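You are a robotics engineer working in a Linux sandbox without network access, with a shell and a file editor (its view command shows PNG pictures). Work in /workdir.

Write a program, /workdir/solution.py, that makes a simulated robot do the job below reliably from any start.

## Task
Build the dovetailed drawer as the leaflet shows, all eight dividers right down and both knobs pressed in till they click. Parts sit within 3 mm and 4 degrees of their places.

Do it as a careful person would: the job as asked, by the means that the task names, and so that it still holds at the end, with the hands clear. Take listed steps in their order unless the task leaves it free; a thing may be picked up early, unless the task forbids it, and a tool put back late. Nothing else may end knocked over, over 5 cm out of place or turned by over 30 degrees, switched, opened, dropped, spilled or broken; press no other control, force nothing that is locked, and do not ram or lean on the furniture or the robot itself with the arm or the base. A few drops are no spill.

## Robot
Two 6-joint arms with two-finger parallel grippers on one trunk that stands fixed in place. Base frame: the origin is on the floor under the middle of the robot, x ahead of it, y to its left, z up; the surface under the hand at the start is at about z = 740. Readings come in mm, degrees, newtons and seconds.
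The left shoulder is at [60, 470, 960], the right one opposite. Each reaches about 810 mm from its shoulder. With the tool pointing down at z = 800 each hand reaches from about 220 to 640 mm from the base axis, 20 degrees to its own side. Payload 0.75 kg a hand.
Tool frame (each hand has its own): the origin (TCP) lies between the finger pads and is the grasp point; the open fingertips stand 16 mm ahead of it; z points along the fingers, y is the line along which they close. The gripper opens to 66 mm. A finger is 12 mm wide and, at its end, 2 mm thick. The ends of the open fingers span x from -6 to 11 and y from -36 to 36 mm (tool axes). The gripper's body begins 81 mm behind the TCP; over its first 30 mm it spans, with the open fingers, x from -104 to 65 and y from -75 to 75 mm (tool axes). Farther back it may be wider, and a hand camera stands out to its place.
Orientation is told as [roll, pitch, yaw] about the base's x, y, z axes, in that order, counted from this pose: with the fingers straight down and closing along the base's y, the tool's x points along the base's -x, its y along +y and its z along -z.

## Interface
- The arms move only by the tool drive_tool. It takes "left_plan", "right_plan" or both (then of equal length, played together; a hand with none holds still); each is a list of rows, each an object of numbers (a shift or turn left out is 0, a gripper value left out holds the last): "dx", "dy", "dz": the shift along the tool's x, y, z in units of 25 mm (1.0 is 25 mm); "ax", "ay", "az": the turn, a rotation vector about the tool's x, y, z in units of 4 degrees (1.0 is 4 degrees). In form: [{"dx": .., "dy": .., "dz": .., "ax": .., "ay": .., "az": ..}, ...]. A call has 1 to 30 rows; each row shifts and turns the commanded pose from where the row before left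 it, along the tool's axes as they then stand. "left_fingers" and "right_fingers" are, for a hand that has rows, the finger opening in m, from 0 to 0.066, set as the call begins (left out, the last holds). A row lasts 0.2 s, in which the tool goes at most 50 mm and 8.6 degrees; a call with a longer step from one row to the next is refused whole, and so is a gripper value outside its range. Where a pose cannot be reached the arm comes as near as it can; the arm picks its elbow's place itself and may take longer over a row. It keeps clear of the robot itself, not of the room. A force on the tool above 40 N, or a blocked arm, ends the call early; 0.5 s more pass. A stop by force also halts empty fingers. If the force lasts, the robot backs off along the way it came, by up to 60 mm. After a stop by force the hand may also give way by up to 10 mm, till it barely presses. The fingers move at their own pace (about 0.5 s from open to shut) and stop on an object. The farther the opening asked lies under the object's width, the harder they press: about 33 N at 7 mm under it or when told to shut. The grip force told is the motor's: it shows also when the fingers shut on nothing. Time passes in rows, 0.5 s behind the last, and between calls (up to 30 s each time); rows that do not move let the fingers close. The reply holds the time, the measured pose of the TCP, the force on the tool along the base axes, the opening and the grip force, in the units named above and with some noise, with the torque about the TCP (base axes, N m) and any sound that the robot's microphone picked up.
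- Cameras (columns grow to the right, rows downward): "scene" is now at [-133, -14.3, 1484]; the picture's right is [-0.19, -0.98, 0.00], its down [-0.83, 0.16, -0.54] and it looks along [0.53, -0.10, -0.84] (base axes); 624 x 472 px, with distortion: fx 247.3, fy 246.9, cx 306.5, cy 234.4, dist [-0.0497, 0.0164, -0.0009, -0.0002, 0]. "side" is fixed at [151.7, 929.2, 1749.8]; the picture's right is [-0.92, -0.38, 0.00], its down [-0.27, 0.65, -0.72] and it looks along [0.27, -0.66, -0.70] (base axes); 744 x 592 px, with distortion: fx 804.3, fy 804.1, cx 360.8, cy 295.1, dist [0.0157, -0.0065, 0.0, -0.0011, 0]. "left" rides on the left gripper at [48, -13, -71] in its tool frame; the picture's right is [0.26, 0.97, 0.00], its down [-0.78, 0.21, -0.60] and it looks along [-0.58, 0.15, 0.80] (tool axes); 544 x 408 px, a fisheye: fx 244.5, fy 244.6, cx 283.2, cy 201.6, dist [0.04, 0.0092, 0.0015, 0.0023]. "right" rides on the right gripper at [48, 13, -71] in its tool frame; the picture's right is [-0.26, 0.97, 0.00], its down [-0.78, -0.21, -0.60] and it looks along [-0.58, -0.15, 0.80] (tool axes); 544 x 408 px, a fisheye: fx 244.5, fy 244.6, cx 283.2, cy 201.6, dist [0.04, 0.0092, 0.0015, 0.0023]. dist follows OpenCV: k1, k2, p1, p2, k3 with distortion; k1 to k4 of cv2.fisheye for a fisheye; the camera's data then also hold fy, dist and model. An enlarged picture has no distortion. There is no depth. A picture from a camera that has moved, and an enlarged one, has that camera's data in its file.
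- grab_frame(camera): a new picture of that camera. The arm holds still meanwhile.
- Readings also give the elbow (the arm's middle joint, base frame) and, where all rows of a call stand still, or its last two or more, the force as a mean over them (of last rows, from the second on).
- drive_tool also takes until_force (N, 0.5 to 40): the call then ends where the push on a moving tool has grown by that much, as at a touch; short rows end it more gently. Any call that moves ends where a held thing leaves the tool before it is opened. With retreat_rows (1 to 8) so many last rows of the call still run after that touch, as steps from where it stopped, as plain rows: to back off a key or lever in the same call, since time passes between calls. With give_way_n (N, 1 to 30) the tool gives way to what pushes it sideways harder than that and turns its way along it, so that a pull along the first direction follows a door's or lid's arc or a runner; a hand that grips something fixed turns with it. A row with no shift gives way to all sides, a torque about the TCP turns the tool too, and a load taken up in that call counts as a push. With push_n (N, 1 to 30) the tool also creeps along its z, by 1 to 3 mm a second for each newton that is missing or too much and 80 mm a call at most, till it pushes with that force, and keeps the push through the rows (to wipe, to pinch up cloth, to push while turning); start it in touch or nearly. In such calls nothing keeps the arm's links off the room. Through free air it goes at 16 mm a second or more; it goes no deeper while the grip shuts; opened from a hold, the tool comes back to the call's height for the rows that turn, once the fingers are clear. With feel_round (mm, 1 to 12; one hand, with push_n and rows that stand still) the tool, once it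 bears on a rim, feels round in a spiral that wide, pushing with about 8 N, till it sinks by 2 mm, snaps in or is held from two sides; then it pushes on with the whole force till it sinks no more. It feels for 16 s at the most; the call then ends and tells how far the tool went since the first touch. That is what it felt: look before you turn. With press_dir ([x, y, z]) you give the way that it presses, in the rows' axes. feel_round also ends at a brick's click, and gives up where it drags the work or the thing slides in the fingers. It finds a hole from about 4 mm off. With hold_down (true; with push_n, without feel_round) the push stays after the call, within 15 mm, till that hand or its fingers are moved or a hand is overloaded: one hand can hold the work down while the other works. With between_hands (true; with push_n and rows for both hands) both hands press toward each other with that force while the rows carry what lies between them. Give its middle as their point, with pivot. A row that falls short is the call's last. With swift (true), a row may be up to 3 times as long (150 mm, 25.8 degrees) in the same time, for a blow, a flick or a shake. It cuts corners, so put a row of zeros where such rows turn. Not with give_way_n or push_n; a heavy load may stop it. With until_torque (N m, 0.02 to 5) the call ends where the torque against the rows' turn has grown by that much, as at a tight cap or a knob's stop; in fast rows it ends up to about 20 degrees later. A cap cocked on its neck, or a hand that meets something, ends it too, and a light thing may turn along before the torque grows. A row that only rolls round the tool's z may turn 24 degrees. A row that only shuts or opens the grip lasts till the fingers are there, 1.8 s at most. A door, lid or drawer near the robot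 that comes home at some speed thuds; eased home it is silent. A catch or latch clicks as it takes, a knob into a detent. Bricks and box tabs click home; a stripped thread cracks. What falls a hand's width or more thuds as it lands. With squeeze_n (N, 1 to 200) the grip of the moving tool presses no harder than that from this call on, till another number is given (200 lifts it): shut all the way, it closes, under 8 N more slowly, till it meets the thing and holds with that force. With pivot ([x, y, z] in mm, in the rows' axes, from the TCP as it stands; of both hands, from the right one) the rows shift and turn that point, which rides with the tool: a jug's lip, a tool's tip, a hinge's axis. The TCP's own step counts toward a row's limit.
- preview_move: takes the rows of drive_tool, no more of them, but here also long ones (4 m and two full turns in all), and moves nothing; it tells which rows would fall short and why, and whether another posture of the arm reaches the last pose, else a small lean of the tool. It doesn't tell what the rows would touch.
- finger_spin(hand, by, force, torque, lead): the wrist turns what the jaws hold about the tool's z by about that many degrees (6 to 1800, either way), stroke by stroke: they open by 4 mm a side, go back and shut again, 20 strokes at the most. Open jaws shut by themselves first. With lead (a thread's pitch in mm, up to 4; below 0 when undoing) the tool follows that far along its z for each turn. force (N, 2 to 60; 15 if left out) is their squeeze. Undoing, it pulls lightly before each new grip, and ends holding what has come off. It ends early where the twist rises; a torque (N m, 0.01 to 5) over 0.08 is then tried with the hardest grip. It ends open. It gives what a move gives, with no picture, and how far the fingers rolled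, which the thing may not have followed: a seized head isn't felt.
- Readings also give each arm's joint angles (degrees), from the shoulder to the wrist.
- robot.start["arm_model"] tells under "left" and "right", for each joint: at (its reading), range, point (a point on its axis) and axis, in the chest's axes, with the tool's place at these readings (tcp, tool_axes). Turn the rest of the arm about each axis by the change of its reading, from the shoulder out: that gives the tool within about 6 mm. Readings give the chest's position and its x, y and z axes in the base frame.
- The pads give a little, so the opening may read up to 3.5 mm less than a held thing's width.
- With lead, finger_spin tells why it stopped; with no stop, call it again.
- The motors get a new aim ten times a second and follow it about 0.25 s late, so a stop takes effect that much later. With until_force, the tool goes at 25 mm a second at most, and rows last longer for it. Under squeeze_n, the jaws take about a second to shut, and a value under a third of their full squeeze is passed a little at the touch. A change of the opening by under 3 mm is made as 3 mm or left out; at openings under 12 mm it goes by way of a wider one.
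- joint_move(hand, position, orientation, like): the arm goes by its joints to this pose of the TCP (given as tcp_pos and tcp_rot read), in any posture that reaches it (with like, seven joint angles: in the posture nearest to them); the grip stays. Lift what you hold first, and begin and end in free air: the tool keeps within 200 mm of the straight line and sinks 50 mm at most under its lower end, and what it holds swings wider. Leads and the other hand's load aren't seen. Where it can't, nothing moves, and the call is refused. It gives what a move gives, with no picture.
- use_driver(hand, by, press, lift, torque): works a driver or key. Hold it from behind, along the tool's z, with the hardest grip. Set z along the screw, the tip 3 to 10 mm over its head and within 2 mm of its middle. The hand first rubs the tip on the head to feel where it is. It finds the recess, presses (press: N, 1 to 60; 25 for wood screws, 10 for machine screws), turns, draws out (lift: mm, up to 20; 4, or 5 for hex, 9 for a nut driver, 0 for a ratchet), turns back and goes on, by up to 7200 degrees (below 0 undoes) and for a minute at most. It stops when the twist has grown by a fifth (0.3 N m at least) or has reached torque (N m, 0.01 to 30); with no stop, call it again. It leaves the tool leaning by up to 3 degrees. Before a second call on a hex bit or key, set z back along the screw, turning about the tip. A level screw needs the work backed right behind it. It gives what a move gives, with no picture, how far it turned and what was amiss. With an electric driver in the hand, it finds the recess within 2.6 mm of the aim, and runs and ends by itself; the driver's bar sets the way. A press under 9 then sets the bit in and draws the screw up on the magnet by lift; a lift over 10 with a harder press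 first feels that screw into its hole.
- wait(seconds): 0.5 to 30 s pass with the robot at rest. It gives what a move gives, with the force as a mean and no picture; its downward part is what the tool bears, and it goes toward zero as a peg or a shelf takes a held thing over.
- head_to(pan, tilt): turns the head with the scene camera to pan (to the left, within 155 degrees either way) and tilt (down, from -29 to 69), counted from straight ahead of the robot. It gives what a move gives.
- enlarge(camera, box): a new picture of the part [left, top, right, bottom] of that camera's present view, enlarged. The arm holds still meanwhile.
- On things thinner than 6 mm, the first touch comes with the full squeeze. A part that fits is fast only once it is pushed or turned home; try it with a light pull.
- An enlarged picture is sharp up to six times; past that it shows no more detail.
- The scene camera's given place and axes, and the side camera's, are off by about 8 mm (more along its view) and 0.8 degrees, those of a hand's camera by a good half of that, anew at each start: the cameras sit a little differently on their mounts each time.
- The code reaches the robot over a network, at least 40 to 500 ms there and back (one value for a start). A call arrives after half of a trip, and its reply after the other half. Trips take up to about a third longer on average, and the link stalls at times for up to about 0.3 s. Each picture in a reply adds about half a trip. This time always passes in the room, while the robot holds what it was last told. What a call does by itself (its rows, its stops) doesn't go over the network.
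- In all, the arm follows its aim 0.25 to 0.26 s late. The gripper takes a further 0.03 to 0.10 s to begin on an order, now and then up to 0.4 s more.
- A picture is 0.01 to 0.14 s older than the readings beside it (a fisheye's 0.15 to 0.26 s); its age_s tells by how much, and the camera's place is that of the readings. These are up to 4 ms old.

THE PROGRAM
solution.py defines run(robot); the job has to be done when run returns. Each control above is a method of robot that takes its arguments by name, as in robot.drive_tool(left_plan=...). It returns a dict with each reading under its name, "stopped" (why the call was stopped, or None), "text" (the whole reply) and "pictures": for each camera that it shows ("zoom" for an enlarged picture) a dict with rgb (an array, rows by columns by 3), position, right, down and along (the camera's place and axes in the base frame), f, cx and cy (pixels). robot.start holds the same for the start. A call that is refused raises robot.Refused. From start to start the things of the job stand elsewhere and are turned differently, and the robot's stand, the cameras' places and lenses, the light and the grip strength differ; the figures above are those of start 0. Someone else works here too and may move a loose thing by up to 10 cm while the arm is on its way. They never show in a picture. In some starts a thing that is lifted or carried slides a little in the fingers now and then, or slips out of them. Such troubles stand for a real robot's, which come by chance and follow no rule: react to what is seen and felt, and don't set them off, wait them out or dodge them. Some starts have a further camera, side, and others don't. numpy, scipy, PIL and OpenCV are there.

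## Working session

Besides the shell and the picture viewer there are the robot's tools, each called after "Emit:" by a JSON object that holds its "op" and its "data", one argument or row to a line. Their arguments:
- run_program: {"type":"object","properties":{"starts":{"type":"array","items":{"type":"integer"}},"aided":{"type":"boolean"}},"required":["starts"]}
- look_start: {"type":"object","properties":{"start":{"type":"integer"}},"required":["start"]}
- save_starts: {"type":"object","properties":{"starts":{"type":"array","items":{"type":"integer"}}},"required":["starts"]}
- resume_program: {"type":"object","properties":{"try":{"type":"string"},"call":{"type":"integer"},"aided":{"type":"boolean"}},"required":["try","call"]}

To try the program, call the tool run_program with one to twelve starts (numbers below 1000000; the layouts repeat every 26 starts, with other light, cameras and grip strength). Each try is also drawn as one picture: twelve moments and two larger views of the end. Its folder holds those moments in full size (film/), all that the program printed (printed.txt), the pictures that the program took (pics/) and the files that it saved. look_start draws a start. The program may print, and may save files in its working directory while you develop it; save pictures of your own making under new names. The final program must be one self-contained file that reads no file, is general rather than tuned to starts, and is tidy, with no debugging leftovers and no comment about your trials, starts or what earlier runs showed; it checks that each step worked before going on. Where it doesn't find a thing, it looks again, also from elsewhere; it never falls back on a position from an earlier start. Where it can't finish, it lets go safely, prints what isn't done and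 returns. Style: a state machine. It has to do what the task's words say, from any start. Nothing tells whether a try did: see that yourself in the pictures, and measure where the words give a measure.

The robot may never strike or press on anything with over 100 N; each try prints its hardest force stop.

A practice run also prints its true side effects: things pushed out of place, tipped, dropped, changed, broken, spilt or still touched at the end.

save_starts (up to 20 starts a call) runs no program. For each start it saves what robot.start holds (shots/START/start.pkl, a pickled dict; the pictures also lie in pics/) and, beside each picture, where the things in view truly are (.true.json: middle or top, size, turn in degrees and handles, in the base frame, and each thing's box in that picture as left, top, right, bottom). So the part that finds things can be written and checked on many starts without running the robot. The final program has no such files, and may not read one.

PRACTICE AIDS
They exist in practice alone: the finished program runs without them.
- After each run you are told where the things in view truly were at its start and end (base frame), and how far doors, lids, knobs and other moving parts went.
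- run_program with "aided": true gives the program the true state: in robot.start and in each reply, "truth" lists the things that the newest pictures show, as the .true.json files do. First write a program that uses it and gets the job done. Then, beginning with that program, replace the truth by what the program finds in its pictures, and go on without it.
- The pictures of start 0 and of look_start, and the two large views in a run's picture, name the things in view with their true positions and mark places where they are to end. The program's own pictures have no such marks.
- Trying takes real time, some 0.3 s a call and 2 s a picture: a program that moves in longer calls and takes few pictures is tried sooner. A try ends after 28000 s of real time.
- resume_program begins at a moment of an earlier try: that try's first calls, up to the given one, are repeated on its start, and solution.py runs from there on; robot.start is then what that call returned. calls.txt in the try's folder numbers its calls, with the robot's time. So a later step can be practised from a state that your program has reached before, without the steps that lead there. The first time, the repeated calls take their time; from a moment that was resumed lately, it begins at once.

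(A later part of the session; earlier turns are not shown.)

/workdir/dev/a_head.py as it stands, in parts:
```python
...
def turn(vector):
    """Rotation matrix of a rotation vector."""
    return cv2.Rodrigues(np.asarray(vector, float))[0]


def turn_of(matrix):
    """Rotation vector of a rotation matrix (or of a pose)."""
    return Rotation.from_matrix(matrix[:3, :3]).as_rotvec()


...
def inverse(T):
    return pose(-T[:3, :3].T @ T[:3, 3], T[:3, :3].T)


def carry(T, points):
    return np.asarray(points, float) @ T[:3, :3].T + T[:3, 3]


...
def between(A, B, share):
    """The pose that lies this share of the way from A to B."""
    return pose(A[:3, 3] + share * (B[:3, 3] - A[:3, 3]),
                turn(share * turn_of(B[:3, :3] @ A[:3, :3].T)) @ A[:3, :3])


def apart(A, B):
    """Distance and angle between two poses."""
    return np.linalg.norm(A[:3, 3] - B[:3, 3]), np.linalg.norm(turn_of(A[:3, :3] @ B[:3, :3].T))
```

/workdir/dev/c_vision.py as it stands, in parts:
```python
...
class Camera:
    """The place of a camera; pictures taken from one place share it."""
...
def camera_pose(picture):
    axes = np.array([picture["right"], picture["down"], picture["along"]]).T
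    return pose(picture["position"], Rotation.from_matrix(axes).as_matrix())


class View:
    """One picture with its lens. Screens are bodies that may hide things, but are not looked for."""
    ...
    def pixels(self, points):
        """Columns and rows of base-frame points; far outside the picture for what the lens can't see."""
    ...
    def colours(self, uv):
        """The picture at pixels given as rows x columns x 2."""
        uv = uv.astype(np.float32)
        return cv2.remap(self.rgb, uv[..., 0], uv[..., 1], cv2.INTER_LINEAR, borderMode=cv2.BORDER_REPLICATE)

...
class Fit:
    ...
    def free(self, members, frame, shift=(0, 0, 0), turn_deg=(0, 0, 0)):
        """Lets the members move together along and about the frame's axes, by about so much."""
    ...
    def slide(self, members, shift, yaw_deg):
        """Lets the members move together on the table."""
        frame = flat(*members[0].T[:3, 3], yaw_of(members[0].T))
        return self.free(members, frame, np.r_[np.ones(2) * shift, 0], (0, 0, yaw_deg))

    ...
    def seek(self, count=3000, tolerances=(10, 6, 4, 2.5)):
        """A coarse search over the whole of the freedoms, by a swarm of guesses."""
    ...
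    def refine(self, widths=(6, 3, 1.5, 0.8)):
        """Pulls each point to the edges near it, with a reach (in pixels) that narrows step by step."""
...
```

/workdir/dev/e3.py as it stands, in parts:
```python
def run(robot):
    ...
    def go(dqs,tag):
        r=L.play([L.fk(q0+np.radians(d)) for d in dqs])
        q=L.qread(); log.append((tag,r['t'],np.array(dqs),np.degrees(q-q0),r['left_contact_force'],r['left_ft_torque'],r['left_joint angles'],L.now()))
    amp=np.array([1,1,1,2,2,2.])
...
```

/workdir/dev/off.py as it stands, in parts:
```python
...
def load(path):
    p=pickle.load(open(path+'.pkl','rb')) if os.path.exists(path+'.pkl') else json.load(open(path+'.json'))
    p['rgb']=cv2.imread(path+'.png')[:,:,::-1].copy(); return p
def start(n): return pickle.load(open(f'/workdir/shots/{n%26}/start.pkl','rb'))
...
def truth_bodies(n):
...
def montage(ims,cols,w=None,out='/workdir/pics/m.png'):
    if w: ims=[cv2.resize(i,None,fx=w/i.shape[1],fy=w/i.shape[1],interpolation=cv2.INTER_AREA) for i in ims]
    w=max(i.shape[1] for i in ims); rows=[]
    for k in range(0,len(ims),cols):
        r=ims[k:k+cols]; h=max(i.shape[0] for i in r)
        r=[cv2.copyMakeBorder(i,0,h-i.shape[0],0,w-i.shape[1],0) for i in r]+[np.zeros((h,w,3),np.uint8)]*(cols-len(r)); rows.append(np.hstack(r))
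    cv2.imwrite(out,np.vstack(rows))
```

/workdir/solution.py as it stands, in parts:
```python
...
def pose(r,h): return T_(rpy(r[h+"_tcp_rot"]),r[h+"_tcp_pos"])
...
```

```bash
cd /workdir; cat > dev/d_arm.py <<'EOF'


# ---------------------------------------------------------------- arms

DOWN = np.diag([-1.0, 1.0, -1.0])
JOINT_LOW = np.array([-170, -85, 0, -165, 8, -171]) * DEG
JOINT_HIGH = np.array([170, 77, 160, 165, 122, 171]) * DEG


def tool_pose(reply, hand):
    axes = Rotation.from_euler("xyz", reply[hand + "_tcp_rot"], degrees=True).as_matrix()
    return pose(reply[hand + "_tcp_pos"], axes @ DOWN)


class Chain:
    """An arm's joints: waist, shoulder, elbow, forearm roll, wrist pitch and wrist roll, all 0 when upright."""

    AXES = (EZ, EY, EY, EZ, EY, EZ)

    def __init__(self, start, hand):
        model = start["arm_model"][hand]
        points = np.array(model["point"] + [model["tcp"]])[[1, 3, 5, 7]]
        self.shoulder = points[0] + start["chest position"]
        self.upper, self.fore, self.palm = np.linalg.norm(np.diff(points, axis=0), axis=1)

    def frames(self, q):
        """The frame of each link, and last that of the tool."""
        T, out = pose(self.shoulder), []
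        for axis, angle, length in zip(self.AXES, q, (0, self.upper, self.fore, 0, 0, self.palm)):
            T = T @ pose(axes=turn(axis * angle))
            out.append(T)
            T = T @ pose(EZ * length)
        return out + [T]

    def tool(self, q):
        return self.frames(q)[-1]

    def jacobian(self, q):
        """Shift and turn of the tool for each joint, in the base's axes."""
        *links, tool = self.frames(q)
        axes = np.array([T[:3, :3] @ axis for T, axis in zip(links, self.AXES)])
        return np.vstack([np.cross(axes, tool[:3, 3] - np.array(links)[:, :3, 3]).T, axes.T])

    def joints(self, T):
        x, y, z = T[:3, 3] - self.palm * T[:3, 2] - self.shoulder
        reach = np.linalg.norm((x, y, z))
        elbow = np.arccos(np.clip((reach ** 2 - self.upper ** 2 - self.fore ** 2) / (2 * self.upper * self.fore), -1, 1))
        shoulder = np.arctan2(np.hypot(x, y), z) - np.arctan2(self.fore * np.sin(elbow), self.upper + self.fore * np.cos(elbow))
        waist = np.arctan2(y, x)
        M = (turn(EZ * waist) @ turn(EY * (shoulder + elbow))).T @ T[:3, :3]
        return np.array([waist, shoulder, elbow, np.arctan2(M[1, 2], M[0, 2]), np.arccos(np.clip(M[2, 2], -1, 1)),
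                         np.arctan2(M[2, 1], -M[2, 0])])
EOF
cat > dev/z_exp.py <<'EOF'

import pickle,time
np.set_printoptions(precision=2,suppress=True,linewidth=200,floatmode='fixed',sign=' ')
def save(name,p,**k):
    cv2.imwrite(name+'.png',p['rgb'][:,:,::-1]); pickle.dump({**{a:v for a,v in p.items() if a!='rgb'},**k},open(name+'.pkl','wb'))
def tool(p,yaw=0,pitch=0,roll=0): return pose(p,Rotation.from_euler('xyz',[roll,pitch,yaw],degrees=True).as_matrix()@DOWN)
class X:
    def __init__(s,robot,h): s.robot,s.h,s.r=robot,h,robot.start; s.c=Chain(robot.start,h); s.cmd=s.now()
    def now(s): return tool_pose(s.r,s.h)
    def q(s): return s.c.joints(s.now())
    def F(s): return np.array(s.r.get(s.h+'_mean force',s.r[s.h+'_contact_force']))
    def play(s,Ts,fingers=None,**k):
        rows=[]
        for T in Ts:
            D=inverse(s.cmd)@T; rows.append(dict(zip(('dx','dy','dz','ax','ay','az'),map(float,np.r_[D[:3,3]/25,turn_of(D)/DEG/4])))); s.cmd=T
        if fingers is not None: k[s.h+'_fingers']=fingers/1000
        s.r=s.robot.drive_tool(**{s.h+'_plan':rows},**k)
        if s.r['stopped']: print('STOP',s.r['stopped'])
    def line(s,T,step=25,hold=0,**k):
        d,a=apart(s.cmd,T); n=int(max(1,np.ceil(d/step),np.ceil(a/DEG/7)))
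        s.play([between(s.cmd,T,i/n) for i in range(1,n+1)]+[T]*hold,**k)
    def jm(s,T):
        s.r=s.robot.joint_move(hand=s.h,position=T[:3,3].tolist(),orientation=Rotation.from_matrix(T[:3,:3]@DOWN).as_euler('xyz',degrees=True).tolist()); s.cmd=T
    def shot(s,name,box=None):
        p=s.robot.enlarge(camera=s.h,box=box)['pictures']['zoom'] if box else s.robot.grab_frame(camera=s.h)['pictures'][s.h]
        save(name,p,tcp=s.now(),width=s.r[s.h+'_width'])
EOF
cat > dev/e6.py <<'EOF'
def run(robot):
    L,R=X(robot,'left'),X(robot,'right')
    R.jm(tool([330,-520,1030],0)); L.jm(tool([350,200,950],-40))
    print(np.degrees(L.q()),L.r['left_joint angles'],apart(L.c.tool(L.q()),L.now()))
    rng=np.random.default_rng(1); log=[]
    def note(A,tag,q0): log.append((A.h,tag,q0,A.c.joints(A.cmd),A.q(),A.F()))
    for A,sg in((L,1),(R,-1)):
        for i in range(22):
            while 1:
                T=tool([rng.uniform(260,640),sg*rng.uniform(-30,480),rng.uniform(880,940)]); az=A.c.joints(T)[0]/DEG
                T=tool(T[:3,3],az,-rng.choice([0,0,20]),0)@pose(axes=turn(EZ*rng.uniform(-1.2,1.2))); q=A.c.joints(T)
                if q[2]>20*DEG: break
            q0=A.q(); A.line(T,step=40); note(A,'far',q0)
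            q0=A.q(); A.line(pose((0,0,-30))@T,step=10); note(A,'down',q0)
            q0=A.q(); A.line(T,step=10); note(A,'up',q0)
        A.jm(tool([330,sg*520,1030],0))
    pickle.dump(log,open('log.pkl','wb'))
    # play
    L.jm(tool([470,200,900],0)); qc=L.c.joints(L.cmd); L.shot('play_ref')
    for j,a in enumerate((1,2.5,1.5,2,2,2)):
        for k,sgn in enumerate((1,-1,1) if j in(0,3,5) else (1,-1)):
            d=np.eye(6)[j]*a*DEG*sgn
            L.play([L.c.tool(qc+d)]*3+[L.c.tool(qc+d/2),L.c.tool(qc)]+[L.c.tool(qc)]*2); L.shot(f'play_{j}_{k}')
    # fingers over the bottom
    L.line(tool([520,10,850],-10,-12,-15))
    for w in(66,40,18):
        L.play([L.cmd]*4,fingers=w); L.shot(f'fing{w}'); L.shot(f'fing{w}_z',[130,30,430,330])
    L.line(tool([330,40,850],-58),fingers=0)
    def rep(tag): print(tag,'cmd',L.cmd[:3,3],'read',L.now()[:3,3],'F',L.F(),'dq',np.degrees(L.q()-L.c.joints(L.cmd)))
    L.line(tool([330,40,785],-58),step=10)
    for z in range(780,720,-4):
        L.line(tool([330,40,z],-58),hold=3); rep('z')
        if L.F()[2]>16: break
    T=L.cmd
    for ax in(1,0):
        for d in(10,20,30,0):
            L.line(T@pose(np.eye(3)[ax]*d*(1 if ax else .4)),step=5,hold=3); rep('lat%d %d'%(ax,d))
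    L.line(tool([330,40,800],-58)); rep('up')
    L.line(tool([330,40,700],-58),step=5,until_force=12); rep('until'); print(L.r['text'][:300])
    L.play([L.cmd]*3); rep('still')
    L.line(pose((0,0,40))@L.cmd,hold=3); rep('up40')
    L.line(pose((0,0,-10))@L.cmd,hold=3); rep('down10')
    L.jm(tool([330,40,900],-58)); rep('jm')
EOF
cat > dev/mk.sh <<'EOF'
#!/bin/bash
# mk.sh [extra files] : builds solution.py
cd /workdir/dev; cat [a-y]_*.py "$@" > ../solution.py; python -m py_compile ../solution.py && wc -l ../solution.py
EOF
chmod +x dev/mk.sh; dev/mk.sh z_exp.py e6.py
```

```text
655 ../solution.py
```

Emit:
{"op": "run_program", "data": {
  "starts": [0],
  "aided": true
}}

```text
start 0: the program ran to its end; ended at 341 s after 202 calls; force stops 0; side effects: none; picture: runs/011_start0/film.png
truly, at the start (base frame, mm): oak drawer bottom middle [594.0, -27.0, 745.0], turned -17.0 degrees; dovetailed side middle [572.0, 128.0, 768.0], turned -108.0 degrees; dovetailed side middle [576.0, -176.0, 768.0], turned 85.0 degrees; ash back board middle [518.0, 373.0, 768.0], turned -25.0 degrees; walnut face board middle [606.0, -478.0, 768.0], turned -169.0 degrees; long divider middle [526.0, 263.0, 767.0], turned 0.0 degrees; long divider middle [526.0, 228.0, 767.0], turned 0.0 degrees; long divider middle [525.0, 193.0, 767.0], turned 0.0 degrees; short divider middle [563.0, -266.0, 767.0], turned -2.0 degrees; short divider middle [562.0, -301.0, 767.0], turned -2.0 degrees; short divider middle [561.0, -336.0, 767.0], turned -2.0 degrees; short divider middle [560.0, -371.0, 767.0], turned -2.0 degrees; short divider middle [559.0, -406.0, 767.0], turned -2.0 degrees; turned knob middle [714.0, -283.0, 760.0], turned -72.0 degrees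; turned knob middle [732.0, -340.0, 760.0], turned -72.0 degrees; wide grooved holder middle [561.0, -336.0, 749.0], turned -92.0 degrees
truly, at the end (base frame, mm): oak drawer bottom middle [594.0, -27.0, 745.0], turned -17.0 degrees; dovetailed side middle [572.0, 128.0, 768.0], turned -108.0 degrees; dovetailed side middle [576.0, -176.0, 768.0], turned 85.0 degrees; ash back board middle [518.0, 373.0, 768.0], turned -25.0 degrees; walnut face board middle [606.0, -478.0, 768.0], turned -169.0 degrees; long divider middle [526.0, 263.0, 767.0], turned 0.0 degrees; long divider middle [526.0, 228.0, 767.0], turned 0.0 degrees; long divider middle [525.0, 193.0, 767.0], turned 0.0 degrees; short divider middle [563.0, -266.0, 767.0], turned -2.0 degrees; short divider middle [562.0, -301.0, 767.0], turned -2.0 degrees; short divider middle [561.0, -336.0, 767.0], turned -2.0 degrees; short divider middle [560.0, -371.0, 767.0], turned -2.0 degrees; short divider middle [559.0, -406.0, 767.0], turned -2.0 degrees; turned knob middle [714.0, -283.0, 760.0], turned -72.0 degrees; turned knob middle [732.0, -340.0, 760.0], turned -72.0 degrees; narrow grooved holder middle [526.0, 228.0, 749.0], turned -90.0 degrees
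F [-0.62  0.92 13.00] dq [-0.15 -0.09 -0.05  0.12  0.74 -0.32]
z cmd [ 330.00   40.00  752.00] read [ 328.10   41.10  756.90] F [-4.89  7.42 17.69] dq [-0.16 -0.60  0.09  0.12  1.01 -0.32]
lat1 10 cmd [ 338.48   45.30  752.00] read [ 328.40   41.20  756.90] F [-11.35   8.98  17.75] dq [-1.13 -0.60  0.10 -0.23  1.00 -0.41]
lat1 20 cmd [ 346.96   50.60  752.00] read [ 329.00   41.40  756.80] F [-14.97   6.23  17.39] dq [-1.96 -0.61  0.14 -0.94  0.99 -0.24]
lat1 30 cmd [ 355.44   55.90  752.00] read [ 330.00   42.00  756.80] F [-19.46   4.30  18.36] dq [-2.79 -0.73  0.40 -1.41  0.79 -0.22]
lat1 0 cmd [ 330.00   40.00  752.00] read [ 329.90   41.70  756.80] F [-3.22  6.77 17.80] dq [ 0.05 -0.51 -0.07  0.12  1.07  0.09]
lat0 10 cmd [ 327.88   43.39  752.00] read [ 329.80   41.90  756.80] F [ 5.10 -6.38 16.46] dq [ 0.02 -0.23 -0.64  0.24  0.77 -0.02]
lat0 20 cmd [ 325.76   46.78  752.00] read [ 329.70   42.20  756.90] F [  8.66 -12.36  12.97] dq [ 0.02 -0.04 -1.05  0.24  0.30 -0.02]
lat0 30 cmd [ 323.64   50.18  752.00] read [ 329.60   42.40  757.20] F [ 12.97 -19.39   8.75] dq [ 0.03  0.08 -1.37  0.24 -0.31 -0.02]
lat0 0 cmd [ 330.00   40.00  752.00] read [ 329.60   42.30  757.00] F [-8.69 14.73 13.83] dq [ 0.02 -0.88  0.65  0.24  0.33 -0.01]
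up cmd [ 330.00   40.00  800.00] read [ 323.50   51.10  769.90] F [-1.50  1.90 -6.90] dq [-0.04  3.06  0.74  0.24 -0.31 -0.06]
STOP stopped in row 11 (left hand): the force on the tool changed by as much as was asked; the commanded pose now lies on the row's line, as far along as the tool got
until cmd [ 330.00   40.00  700.00] read [ 328.80   42.40  757.10] F [ 1.90 -1.60  2.10] dq [-0.05 -7.06  1.32  0.24  6.44 -0.08]
t: 335.1
left_tcp_pos: [328.8, 42.4, 757.1]
left_tcp_rot: [0.2, 0.7, -58.1]
left_contact_force: [1.9, -1.6, 2.1]
left_ft_torque: [-0.17, -0.1, 0.0]
left_width: 0.0
left_finger_force: 25.5
left_joint angles: [57.9, 46.4, 0.0, 77.4, -0.3, 57.0, -0.1]
left_elbow: [196.8, 251.0, 1123.8]
right_tcp_pos: [
still cmd [ 330.00   40.00  700.00] read [ 328.70   42.40  757.10] F [ 1.40 -2.47  0.56] dq [-0.06 -7.07  1.34  0.24  6.43 -0.09]
up40 cmd [ 330.00   40.00  740.00] read [ 325.60   47.60  780.30] F [-0.07  0.73 -6.56] dq [-0.05 -4.47 -0.09  0.24  7.17 -0.06]
down10 cmd [ 330.00   40.00  730.00] read [ 327.20   44.60  780.70] F [ 0.67 -1.26 -2.39] dq [-0.07 -5.69 -0.02  0.23  7.41 -0.09]
jm cmd [ 330.00   40.00  900.00] read [ 326.60   45.80  871.00] F [-1.30  0.90 -6.50] dq [-0.06  2.79  0.89  0.22 -0.38 -0.02]
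```

```bash
cd /workdir; head -14 runs/011_start0/printed.txt | cut -c1-200; cat > /tmp/t4.py <<'EOF'
exec(open('/workdir/dev/off.py').read())
log=pickle.load(open('runs/011_start0/log.pkl','rb')); s=start(0)
for h in('left','right'):
    C=Chain(s,h); L=[l for l in log if l[0]==h]
    q0=np.array([l[2] for l in L]);qc=np.array([l[3] for l in L]);q=np.array([l[4] for l in L]); e=(q-qc)/DEG; d=(q-q0)/DEG
    a1=q[:,1];a2=a1+q[:,2];a3=a2+q[:,4]
    for j in range(6):
        use=np.abs(d[:,j])>.3; sg=np.sign(d[:,j])
        if j==1: A=np.c_[np.ones(len(e)),np.sin(a1),np.sin(a2),sg,sg*np.sin(a1)]
        elif j==2: A=np.c_[np.ones(len(e)),np.sin(a2),sg]
        else: A=np.c_[np.ones(len(e)),sg]
        x=np.linalg.lstsq(A[use],e[use,j],rcond=None)[0]; r=e[use,j]-A[use]@x
        print(h,j,use.sum(),x,'rms %.2f max %.2f'%(r.std(),abs(r).max()))
    if h=='left':
        for i in np.argsort(a1)[::3]: print(L[i][1].ljust(4),'a1 %.0f a2 %.0f'%(a1[i]/DEG,a2[i]/DEG),'d',d[i,[1,2,4]],'e',e[i,[1,2,4]])
B=truth_bodies(0); T0=None
for f in ['play_ref']+[os.path.basename(f)[:-4] for f in sorted(glob.glob('runs/011_start0/play_?_?.pkl'))]:
    p=load('runs/011_start0/'+f); C=Chain(s,'left'); cr=camera_pose(p)
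    if T0 is None:
        cam=Camera(cr.copy()); v=View(p,cam); F=Fit([v],B).free([cam],pose(p['tcp'][:3,3]),6,3).seek().refine((4,2.5,1.5,.8))
        F=Fit([v],B)
        for b in B: F.slide([b],.7,.5)
        F.free([cam],pose(p['tcp'][:3,3]),.5,.2).refine((2,1.5,1,.8)); E=cam.T@inverse(cr); T0=p['tcp']; M=inverse(T0)@cr; q0=C.joints(T0)
    cam=Camera(E@p['tcp']@M); t=cam.T.copy(); v=View(p,cam); F=Fit([v],B).free([cam],pose(p['tcp'][:3,3]),3,1).refine((3,2,1,.8))
    Dm=cam.T@inverse(t); tw=np.r_[carry(Dm,p['tcp'][:3,3])-p['tcp'][:3,3],turn_of(Dm)]
    print(f,'dq read',(C.joints(p['tcp'])-q0)/DEG,'hidden',tw[:3],tw[3:]/DEG,'as q',np.linalg.solve(C.jacobian(q0),tw)/DEG)
EOF
python /tmp/t4.py
```

```text
[-43.01  22.20  86.92  -0.26  71.67  -3.03] [43.0, 11.0, 0.0, 98.1, 0.3, 71.7, 3.0] (np.float64(1.2710574864626038e-13), np.float64(8.420455928980296e-17))
z cmd [ 330.00   40.00  780.00] read [ 328.90   40.30  777.80] F [ 2.26 -3.21  3.93] dq [-0.09  0.39 -0.29 -0.00  0.39 -0.29]
z cmd [ 330.00   40.00  776.00] read [ 328.80   40.60  773.20] F [ 1.41 -1.97  3.93] dq [-0.12  0.41 -0.18  0.12  0.27 -0.38]
z cmd [ 330.00   40.00  772.00] read [ 328.60   40.70  769.30] F [ 1.13 -1.69  3.61] dq [-0.13  0.43 -0.24  0.12  0.42 -0.39]
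z cmd [ 330.00   40.00  768.00] read [ 328.50   40.90  764.90] F [ 1.40 -1.82  3.83] dq [-0.13  0.44 -0.17  0.12  0.34 -0.39]
z cmd [ 330.00   40.00  764.00] read [ 328.60   40.70  762.00] F [ 2.24 -3.41  3.94] dq [-0.13  0.29 -0.14  0.12  0.34 -0.39]
z cmd [ 330.00   40.00  760.00] read [ 328.00   41.10  757.30] F [ 0.86 -1.37  3.62] dq [-0.16  0.32 -0.04  0.12  0.31 -0.43]
z cmd [ 330.00   40.00  756.00] read [ 328.10   41.10  757.00] F [-0.62  0.92 13.00] dq [-0.15 -0.09 -0.05  0.12  0.74 -0.32]
z cmd [ 330.00   40.00  752.00] read [ 328.10   41.10  756.90] F [-4.89  7.42 17.69] dq [-0.16 -0.60  0.09  0.12  1.01 -0.32]
lat1 10 cmd [ 338.48   45.30  752.00] read [ 328.40   41.20  756.90] F [-11.35   8.98  17.75] dq [-1.13 -0.60  0.10 -0.23  1.00 -0.41]
lat1 20 cmd [ 346.96   50.60  752.00] read [ 329.00   41.40  756.80] F [-14.97   6.23  17.39] dq [-1.96 -0.61  0.14 -0.94  0.99 -0.24]
lat1 30 cmd [ 355.44   55.90  752.00] read [ 330.00   42.00  756.80] F [-19.46   4.30  18.36] dq [-2.79 -0.73  0.40 -1.41  0.79 -0.22]
lat1 0 cmd [ 330.00   40.00  752.00] read [ 329.90   41.70  756.80] F [-3.22  6.77 17.80] dq [ 0.05 -0.51 -0.07  0.12  1.07  0.09]
lat0 10 cmd [ 327.88   43.39  752.00] read [ 329.80   41.90  756.80] F [ 5.10 -6.38 16.46] dq [ 0.02 -0.23 -0.64  0.24  0.77 -0.02]
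left 0 23 [-0.02 -0.22] rms 0.11 max 0.27
left 1 47 [ 2.77  1.04 -2.87 -1.15  0.92] rms 0.56 max 1.71
left 2 65 [ 0.32  0.02 -0.51] rms 0.38 max 1.63
left 3 7 [-0.01  0.19] rms 0.12 max 0.21
left 4 66 [ 0.17 -0.28] rms 0.25 max 0.88
left 5 25 [ 0.10 -0.18] rms 0.29 max 0.81
up   a1 -15 a2 123 d [-3.40 -2.33  7.62] e [ 1.06  0.95 -0.09]
up   a1 3 a2 131 d [-2.80 -1.44  6.36] e [ 1.53  0.88 -0.18]
far  a1 12 a2 126 d [-6.18  3.00  2.04] e [ 2.01 -0.38  0.14]
up   a1 13 a2 123 d [-1.19 -1.79  5.42] e [ 1.97  0.75 -0.20]
far  a1 16 a2 126 d [ -6.20  23.14 -37.13] e [-0.09 -0.14  0.82]
far  a1 29 a2 119 d [ 44.19 -48.37  22.91] e [-0.11  1.03 -0.27]
far  a1 34 a2 111 d [-13.30  25.64 -12.39] e [ 1.11  0.71  0.21]
down a1 35 a2 120 d [-0.16  2.81 -5.17] e [ 0.02  0.02  0.52]
up   a1 35 a2 113 d [ 0.05 -1.60  4.16] e [ 2.33  0.72  0.06]
up   a1 37 a2 110 d [ 0.06 -1.83  4.27] e [ 2.26  0.75 -0.11]
far  a1 37 a2 109 d [-22.84  35.33 -11.85] e [ 2.74 -0.48  0.57]
down a1 38 a2 112 d [ 2.10  1.51 -4.41] e [ 0.11 -0.17  0.66]
up   a1 40 a2 120 d [-0.16 -0.81  3.99] e [ 2.51  1.18 -0.47]
up   a1 41 a2 114 d [ 0.01 -1.22  4.04] e [ 2.42  0.90 -0.27]
far  a1 46 a2 108 d [ 3.41 -8.06  2.33] e [ 0.15  0.93 -0.27]
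up   a1 47 a2 99 d [ 0.09 -2.81  4.44] e [ 1.46  0.85 -0.23]
far  a1 51 a2 101 d [ 16.74 -33.76  14.80] e [-0.01  1.50 -0.32]
far  a1 54 a2 99 d [  5.90 -16.59 -10.53] e [ 0.52  0.54  0.42]
far  a1 57 a2 90 d [  2.42 -12.59  28.88] e [ 0.69  0.11  0.28]
far  a1 59 a2 96 d [ 46.22 -73.98  26.42] e [ 0.39  0.69  0.12]
far  a1 64 a2 87 d [  60.76 -103.94   62.13] e [ 0.24  1.32 -0.38]
up   a1 64 a2 86 d [-0.34 -5.68  5.62] e [ 0.58  0.75 -0.13]
right 0 23 [ 0.03 -0.21] rms 0.16 max 0.31
right 1 53 [ 3.42  1.38 -3.56 -1.02  0.28] rms 0.43 max 1.95
right 2 66 [-0.98  1.54 -0.52] rms 0.32 max 1.49
right 3 7 [ 0.19  0.17] rms 0.28 max 0.49
right 4 66 [ 0.04 -0.32] rms 0.25 max 0.86
right 5 29 [-0.10 -0.17] rms 0.37 max 1.08
play_ref dq read [ 0.00  0.00  0.00  0.00  0.00  0.00] hidden [ 0.07  0.03  0.04] [-0.01  0.03  0.00] as q [ 0.02  0.02 -0.04 -0.03  0.04  0.02]
play_0_0 dq read [ 0.01  0.27 -0.36  0.05  0.01 -0.21] hidden [-0.67  0.12  0.00] [-0.05  0.08  0.01] as q [ 0.00 -0.10  0.17 -0.09 -0.03  0.02]
play_0_1 dq read [-0.17  0.28 -0.43 -0.03  0.01  0.04] hidden [-0.72  0.16  0.02] [-0.03 -0.02  0.03] as q [-0.02 -0.16  0.26 -0.02 -0.14 -0.05]
play_0_2 dq read [-0.03  0.38 -0.60  0.02 -0.00 -0.24] hidden [-0.49  0.31 -0.13] [-0.08  0.05 -0.01] as q [ 0.04 -0.11  0.21 -0.10 -0.11  0.08]
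play_1_0 dq read [-0.07  2.52 -0.60  0.03  0.01 -0.25] hidden [-0.92 -0.01  0.49] [-0.05 -0.04 -0.10] as q [-0.05 -0.22  0.28 -0.02 -0.12  0.06]
play_1_1 dq read [-0.05  0.14 -0.55 -0.18 -0.42 -0.20] hidden [-0.74  0.22 -0.15] [-0.01  0.06  0.03] as q [-0.01 -0.11  0.21 -0.05 -0.07 -0.03]
play_2_0 dq read [-0.22  0.18 -0.28  0.02 -0.13 -0.43] hidden [-0.08  0.38 -0.00] [-0.05  0.10  0.08] as q [ 0.07 -0.02  0.03 -0.10  0.04  0.02]
play_2_1 dq read [-0.24  0.27 -1.21  0.05 -0.22 -0.46] hidden [-0.71  0.47 -0.16] [-0.10  0.03  0.05] as q [ 0.04 -0.17  0.33 -0.10 -0.18  0.02]
play_3_0 dq read [-0.23  0.27 -0.73  0.22 -0.23 -0.20] hidden [-0.42  0.16 -0.09] [-0.08  0.05  0.09] as q [ 0.03 -0.08  0.16 -0.10 -0.08 -0.02]
play_3_1 dq read [-0.20  0.32 -0.71 -0.45 -0.24 -0.17] hidden [-0.76  0.40 -0.07] [-0.01  0.05  0.04] as q [ 0.00 -0.14  0.25 -0.04 -0.08 -0.02]
play_3_2 dq read [-0.22  0.37 -0.68  0.25 -0.24 -0.30] hidden [-0.33  0.32  0.14] [-0.05  0.06  0.01] as q [ 0.04 -0.08  0.11 -0.08 -0.01  0.06]
play_4_0 dq read [-0.23  0.46 -0.79  0.11  0.16 -0.26] hidden [-0.79  0.26  0.07] [-0.10  0.04  0.03] as q [ 0.02 -0.18  0.29 -0.11 -0.14  0.02]
play_4_1 dq read [-0.20  0.48 -0.76 -0.04 -0.23 -0.20] hidden [-0.63  0.37  0.07] [-0.05  0.02  0.04] as q [ 0.02 -0.15  0.25 -0.05 -0.11 -0.01]
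play_5_0 dq read [-0.22  0.52 -0.78 -0.18 -0.21  0.13] hidden [-0.76  0.46  0.06] [-0.04 -0.01  0.04] as q [ 0.01 -0.19  0.32 -0.03 -0.15 -0.03]
play_5_1 dq read [-0.20  0.51 -0.72 -0.04 -0.29 -0.40] hidden [-0.58  0.35  0.06] [-0.02  0.08  0.01] as q [ 0.02 -0.10  0.16 -0.06 -0.01  0.03]
play_5_2 dq read [-0.22  0.58 -0.67 -0.01  0.09 -0.22] hidden [-0.41  0.59  0.02] [-0.03  0.01  0.02] as q [ 0.04 -0.13  0.23 -0.03 -0.10  0.03]
```

```bash
cd /workdir
python - <<'EOF'
exec(open('/workdir/dev/off.py').read())
ims=[]
for n in('fing66','fing40','fing18','fing66_z','fing40_z','fing18_z'):
    i=cv2.imread(f'runs/011_start0/{n}.png'); i=(255*(i/255)**.55).astype(np.uint8)
    for x in range(0,544,50):
        for y in range(0,i.shape[0],50): cv2.circle(i,(x,y),2 if x%100==0 and y%100==0 else 1,(0,0,255),-1)
    ims.append(i)
montage(ims,3)
EOF
```

```text
(no output)
```

View /workdir/pics/m.png

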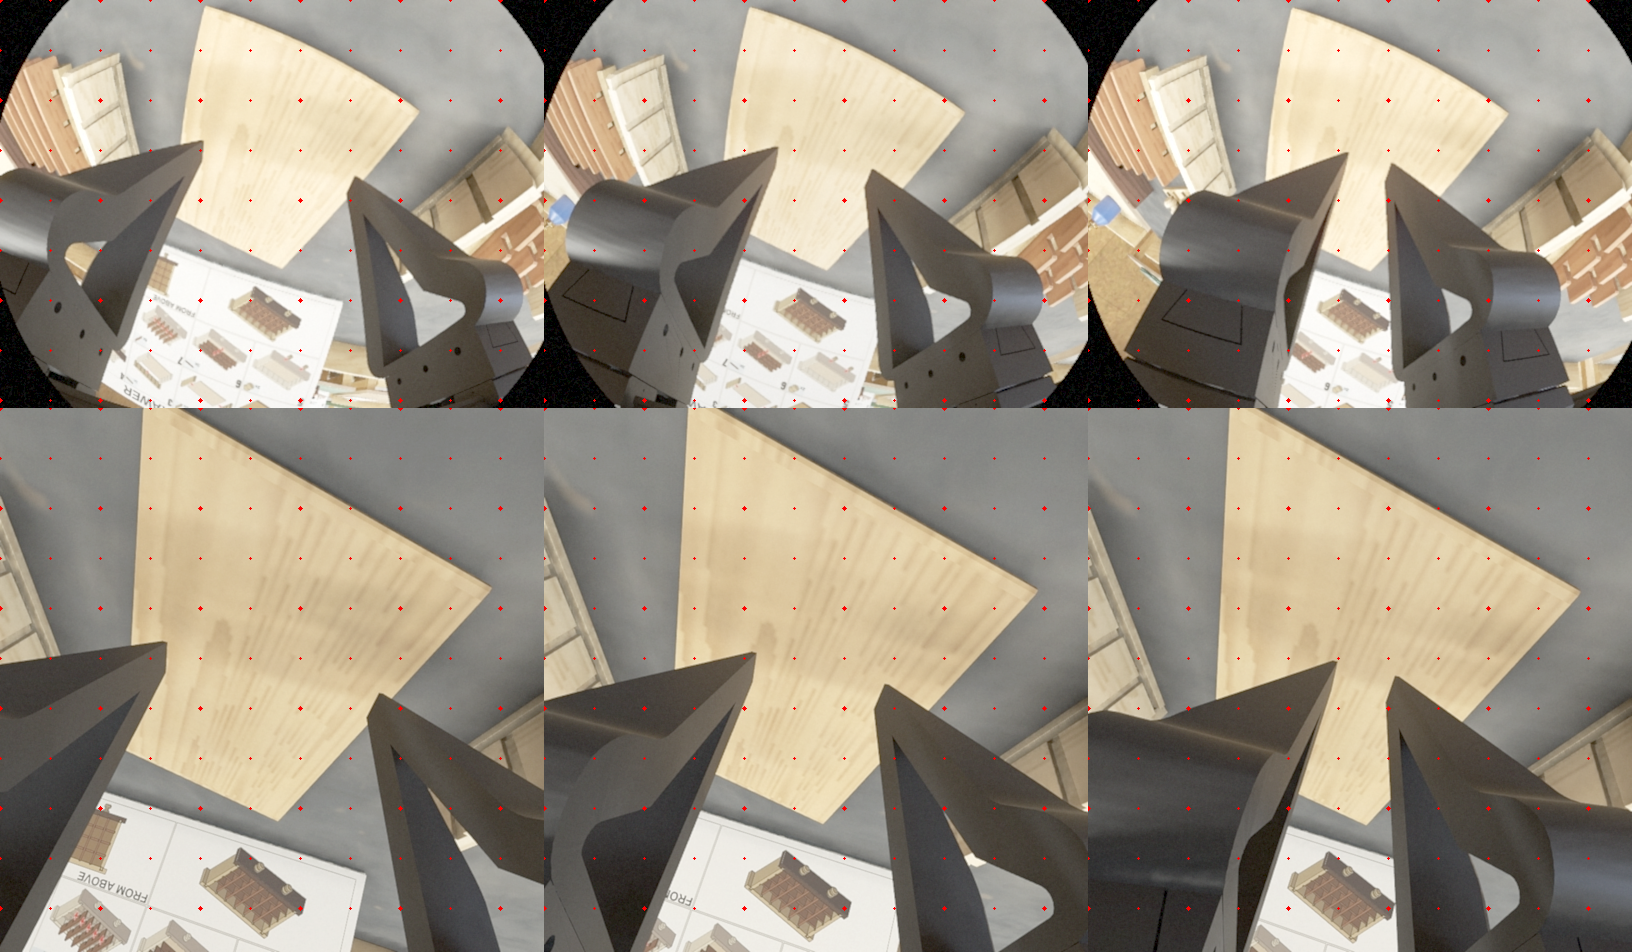

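```bash
cd /workdir; cat > /tmp/t5.py <<'EOF'
exec(open('/workdir/dev/off.py').read())
def rect(name,o,u,v,ur,vr,s=6):
    p=load(name); V=View(p,Camera(inverse(p['tcp'])@camera_pose(p)))
    a,b=np.meshgrid(np.arange(ur[0],ur[1],1/s),np.arange(vr[1],vr[0],-1/s))
    P=np.array(o)+a[...,None]*np.array(u)+b[...,None]*np.array(v)
    im=V.colours(V.pixels(P.reshape(-1,3)).reshape(*a.shape,2))
    im=np.clip(255*(im/255)**.55,0,255).astype(np.uint8)[:,:,::-1].copy()
    for x in range(ur[0],ur[1],10):
        for y in range(vr[0],vr[1],10):
            c=(int((x-ur[0])*s),int((vr[1]-y)*s)); cv2.circle(im,c,2,(0,0,255),-1)
            if x%20==0 and y%20==0: cv2.putText(im,f'{x},{y}',(c[0]+3,c[1]-3),0,.4,(0,255,0))
    return im
R='runs/011_start0/'
montage([rect(R+'fing66',(0,33,0),EX,EZ,(-30,50),(-90,30)),rect(R+'fing66',(0,-33,0),EX,EZ,(-30,50),(-90,30)),rect(R+'fing18',(0,9,0),EX,EZ,(-30,50),(-90,30))],3)
p=load(R+'fing66'); print(inverse(p['tcp'])@camera_pose(p))
def tri(obs):
    A=[];b=[]
    for n,w,sg,uv in obs:
        p=load(R+n); T=inverse(p['tcp'])@camera_pose(p); V=View(p,Camera(T)); 
        from scipy.optimize import least_squares
        A.append((V,np.array([0,sg*w/2,0]),np.array(uv)))
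    r=least_squares(lambda X:np.concatenate([V.pixels((X+o)[None])[0]-uv for V,o,uv in A]),[10,0,-10]); return r.x,abs(r.fun).max()
print('L tip',tri([('fing66_z',66,-1,(166,234)),('fing40_z',40,-1,(211,245)),('fing18_z',18,-1,(248,253))]))
print('R tip',tri([('fing66_z',66,1,(379,286)),('fing40_z',40,1,(340,276)),('fing18_z',18,1,(307,268))]))
print('R tip-',tri([('fing66_z',66,1,(367,310)),('fing40_z',40,1,(331,301)),('fing18_z',18,1,(298,295))]))
print('L blade root outer',tri([('fing40',40,-1,(643-544,187)),('fing18',18,-1,(1242-1088,194))]))
print('R blade root outer',tri([('fing66',66,1,(472,251)),('fing40',40,1,(986-544,252)),('fing18',18,1,(1494-1088,249))]))
print('L knuckle outer',tri([('fing40',40,-1,(566-544,240)),('fing18',18,-1,(1161-1088,245))]))
print('R knuckle outer',tri([('fing66',66,1,(522,292)),('fing40',40,1,(1042-544,294)),('fing18',18,1,(1560-1088,293))]))
EOF
python /tmp/t5.py
```

```text
[[  0.26  -0.78  -0.58  48.36]
 [  0.97   0.21   0.15 -12.78]
 [  0.00  -0.60   0.80 -71.54]
 [  0.00   0.00   0.00   1.00]]
L tip (array([ 5.49, -1.16, 17.35]), np.float64(0.5013154521537899))
R tip (array([ 3.57, -0.33, 21.03]), np.float64(0.6533369582551813))
R tip- (array([-6.30, -0.05, 20.98]), np.float64(0.8571680345172581))
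L blade root outer (array([ 21.83, -18.45, -41.17]), np.float64(2.755511139291741))
R blade root outer (array([ 19.00,  15.06, -37.49]), np.float64(5.317671877068278))
L knuckle outer (array([ 17.22, -28.79, -52.80]), np.float64(6.241128843641945))
R knuckle outer (array([ 20.53,  26.72, -50.92]), np.float64(1.0448696368234778))
```

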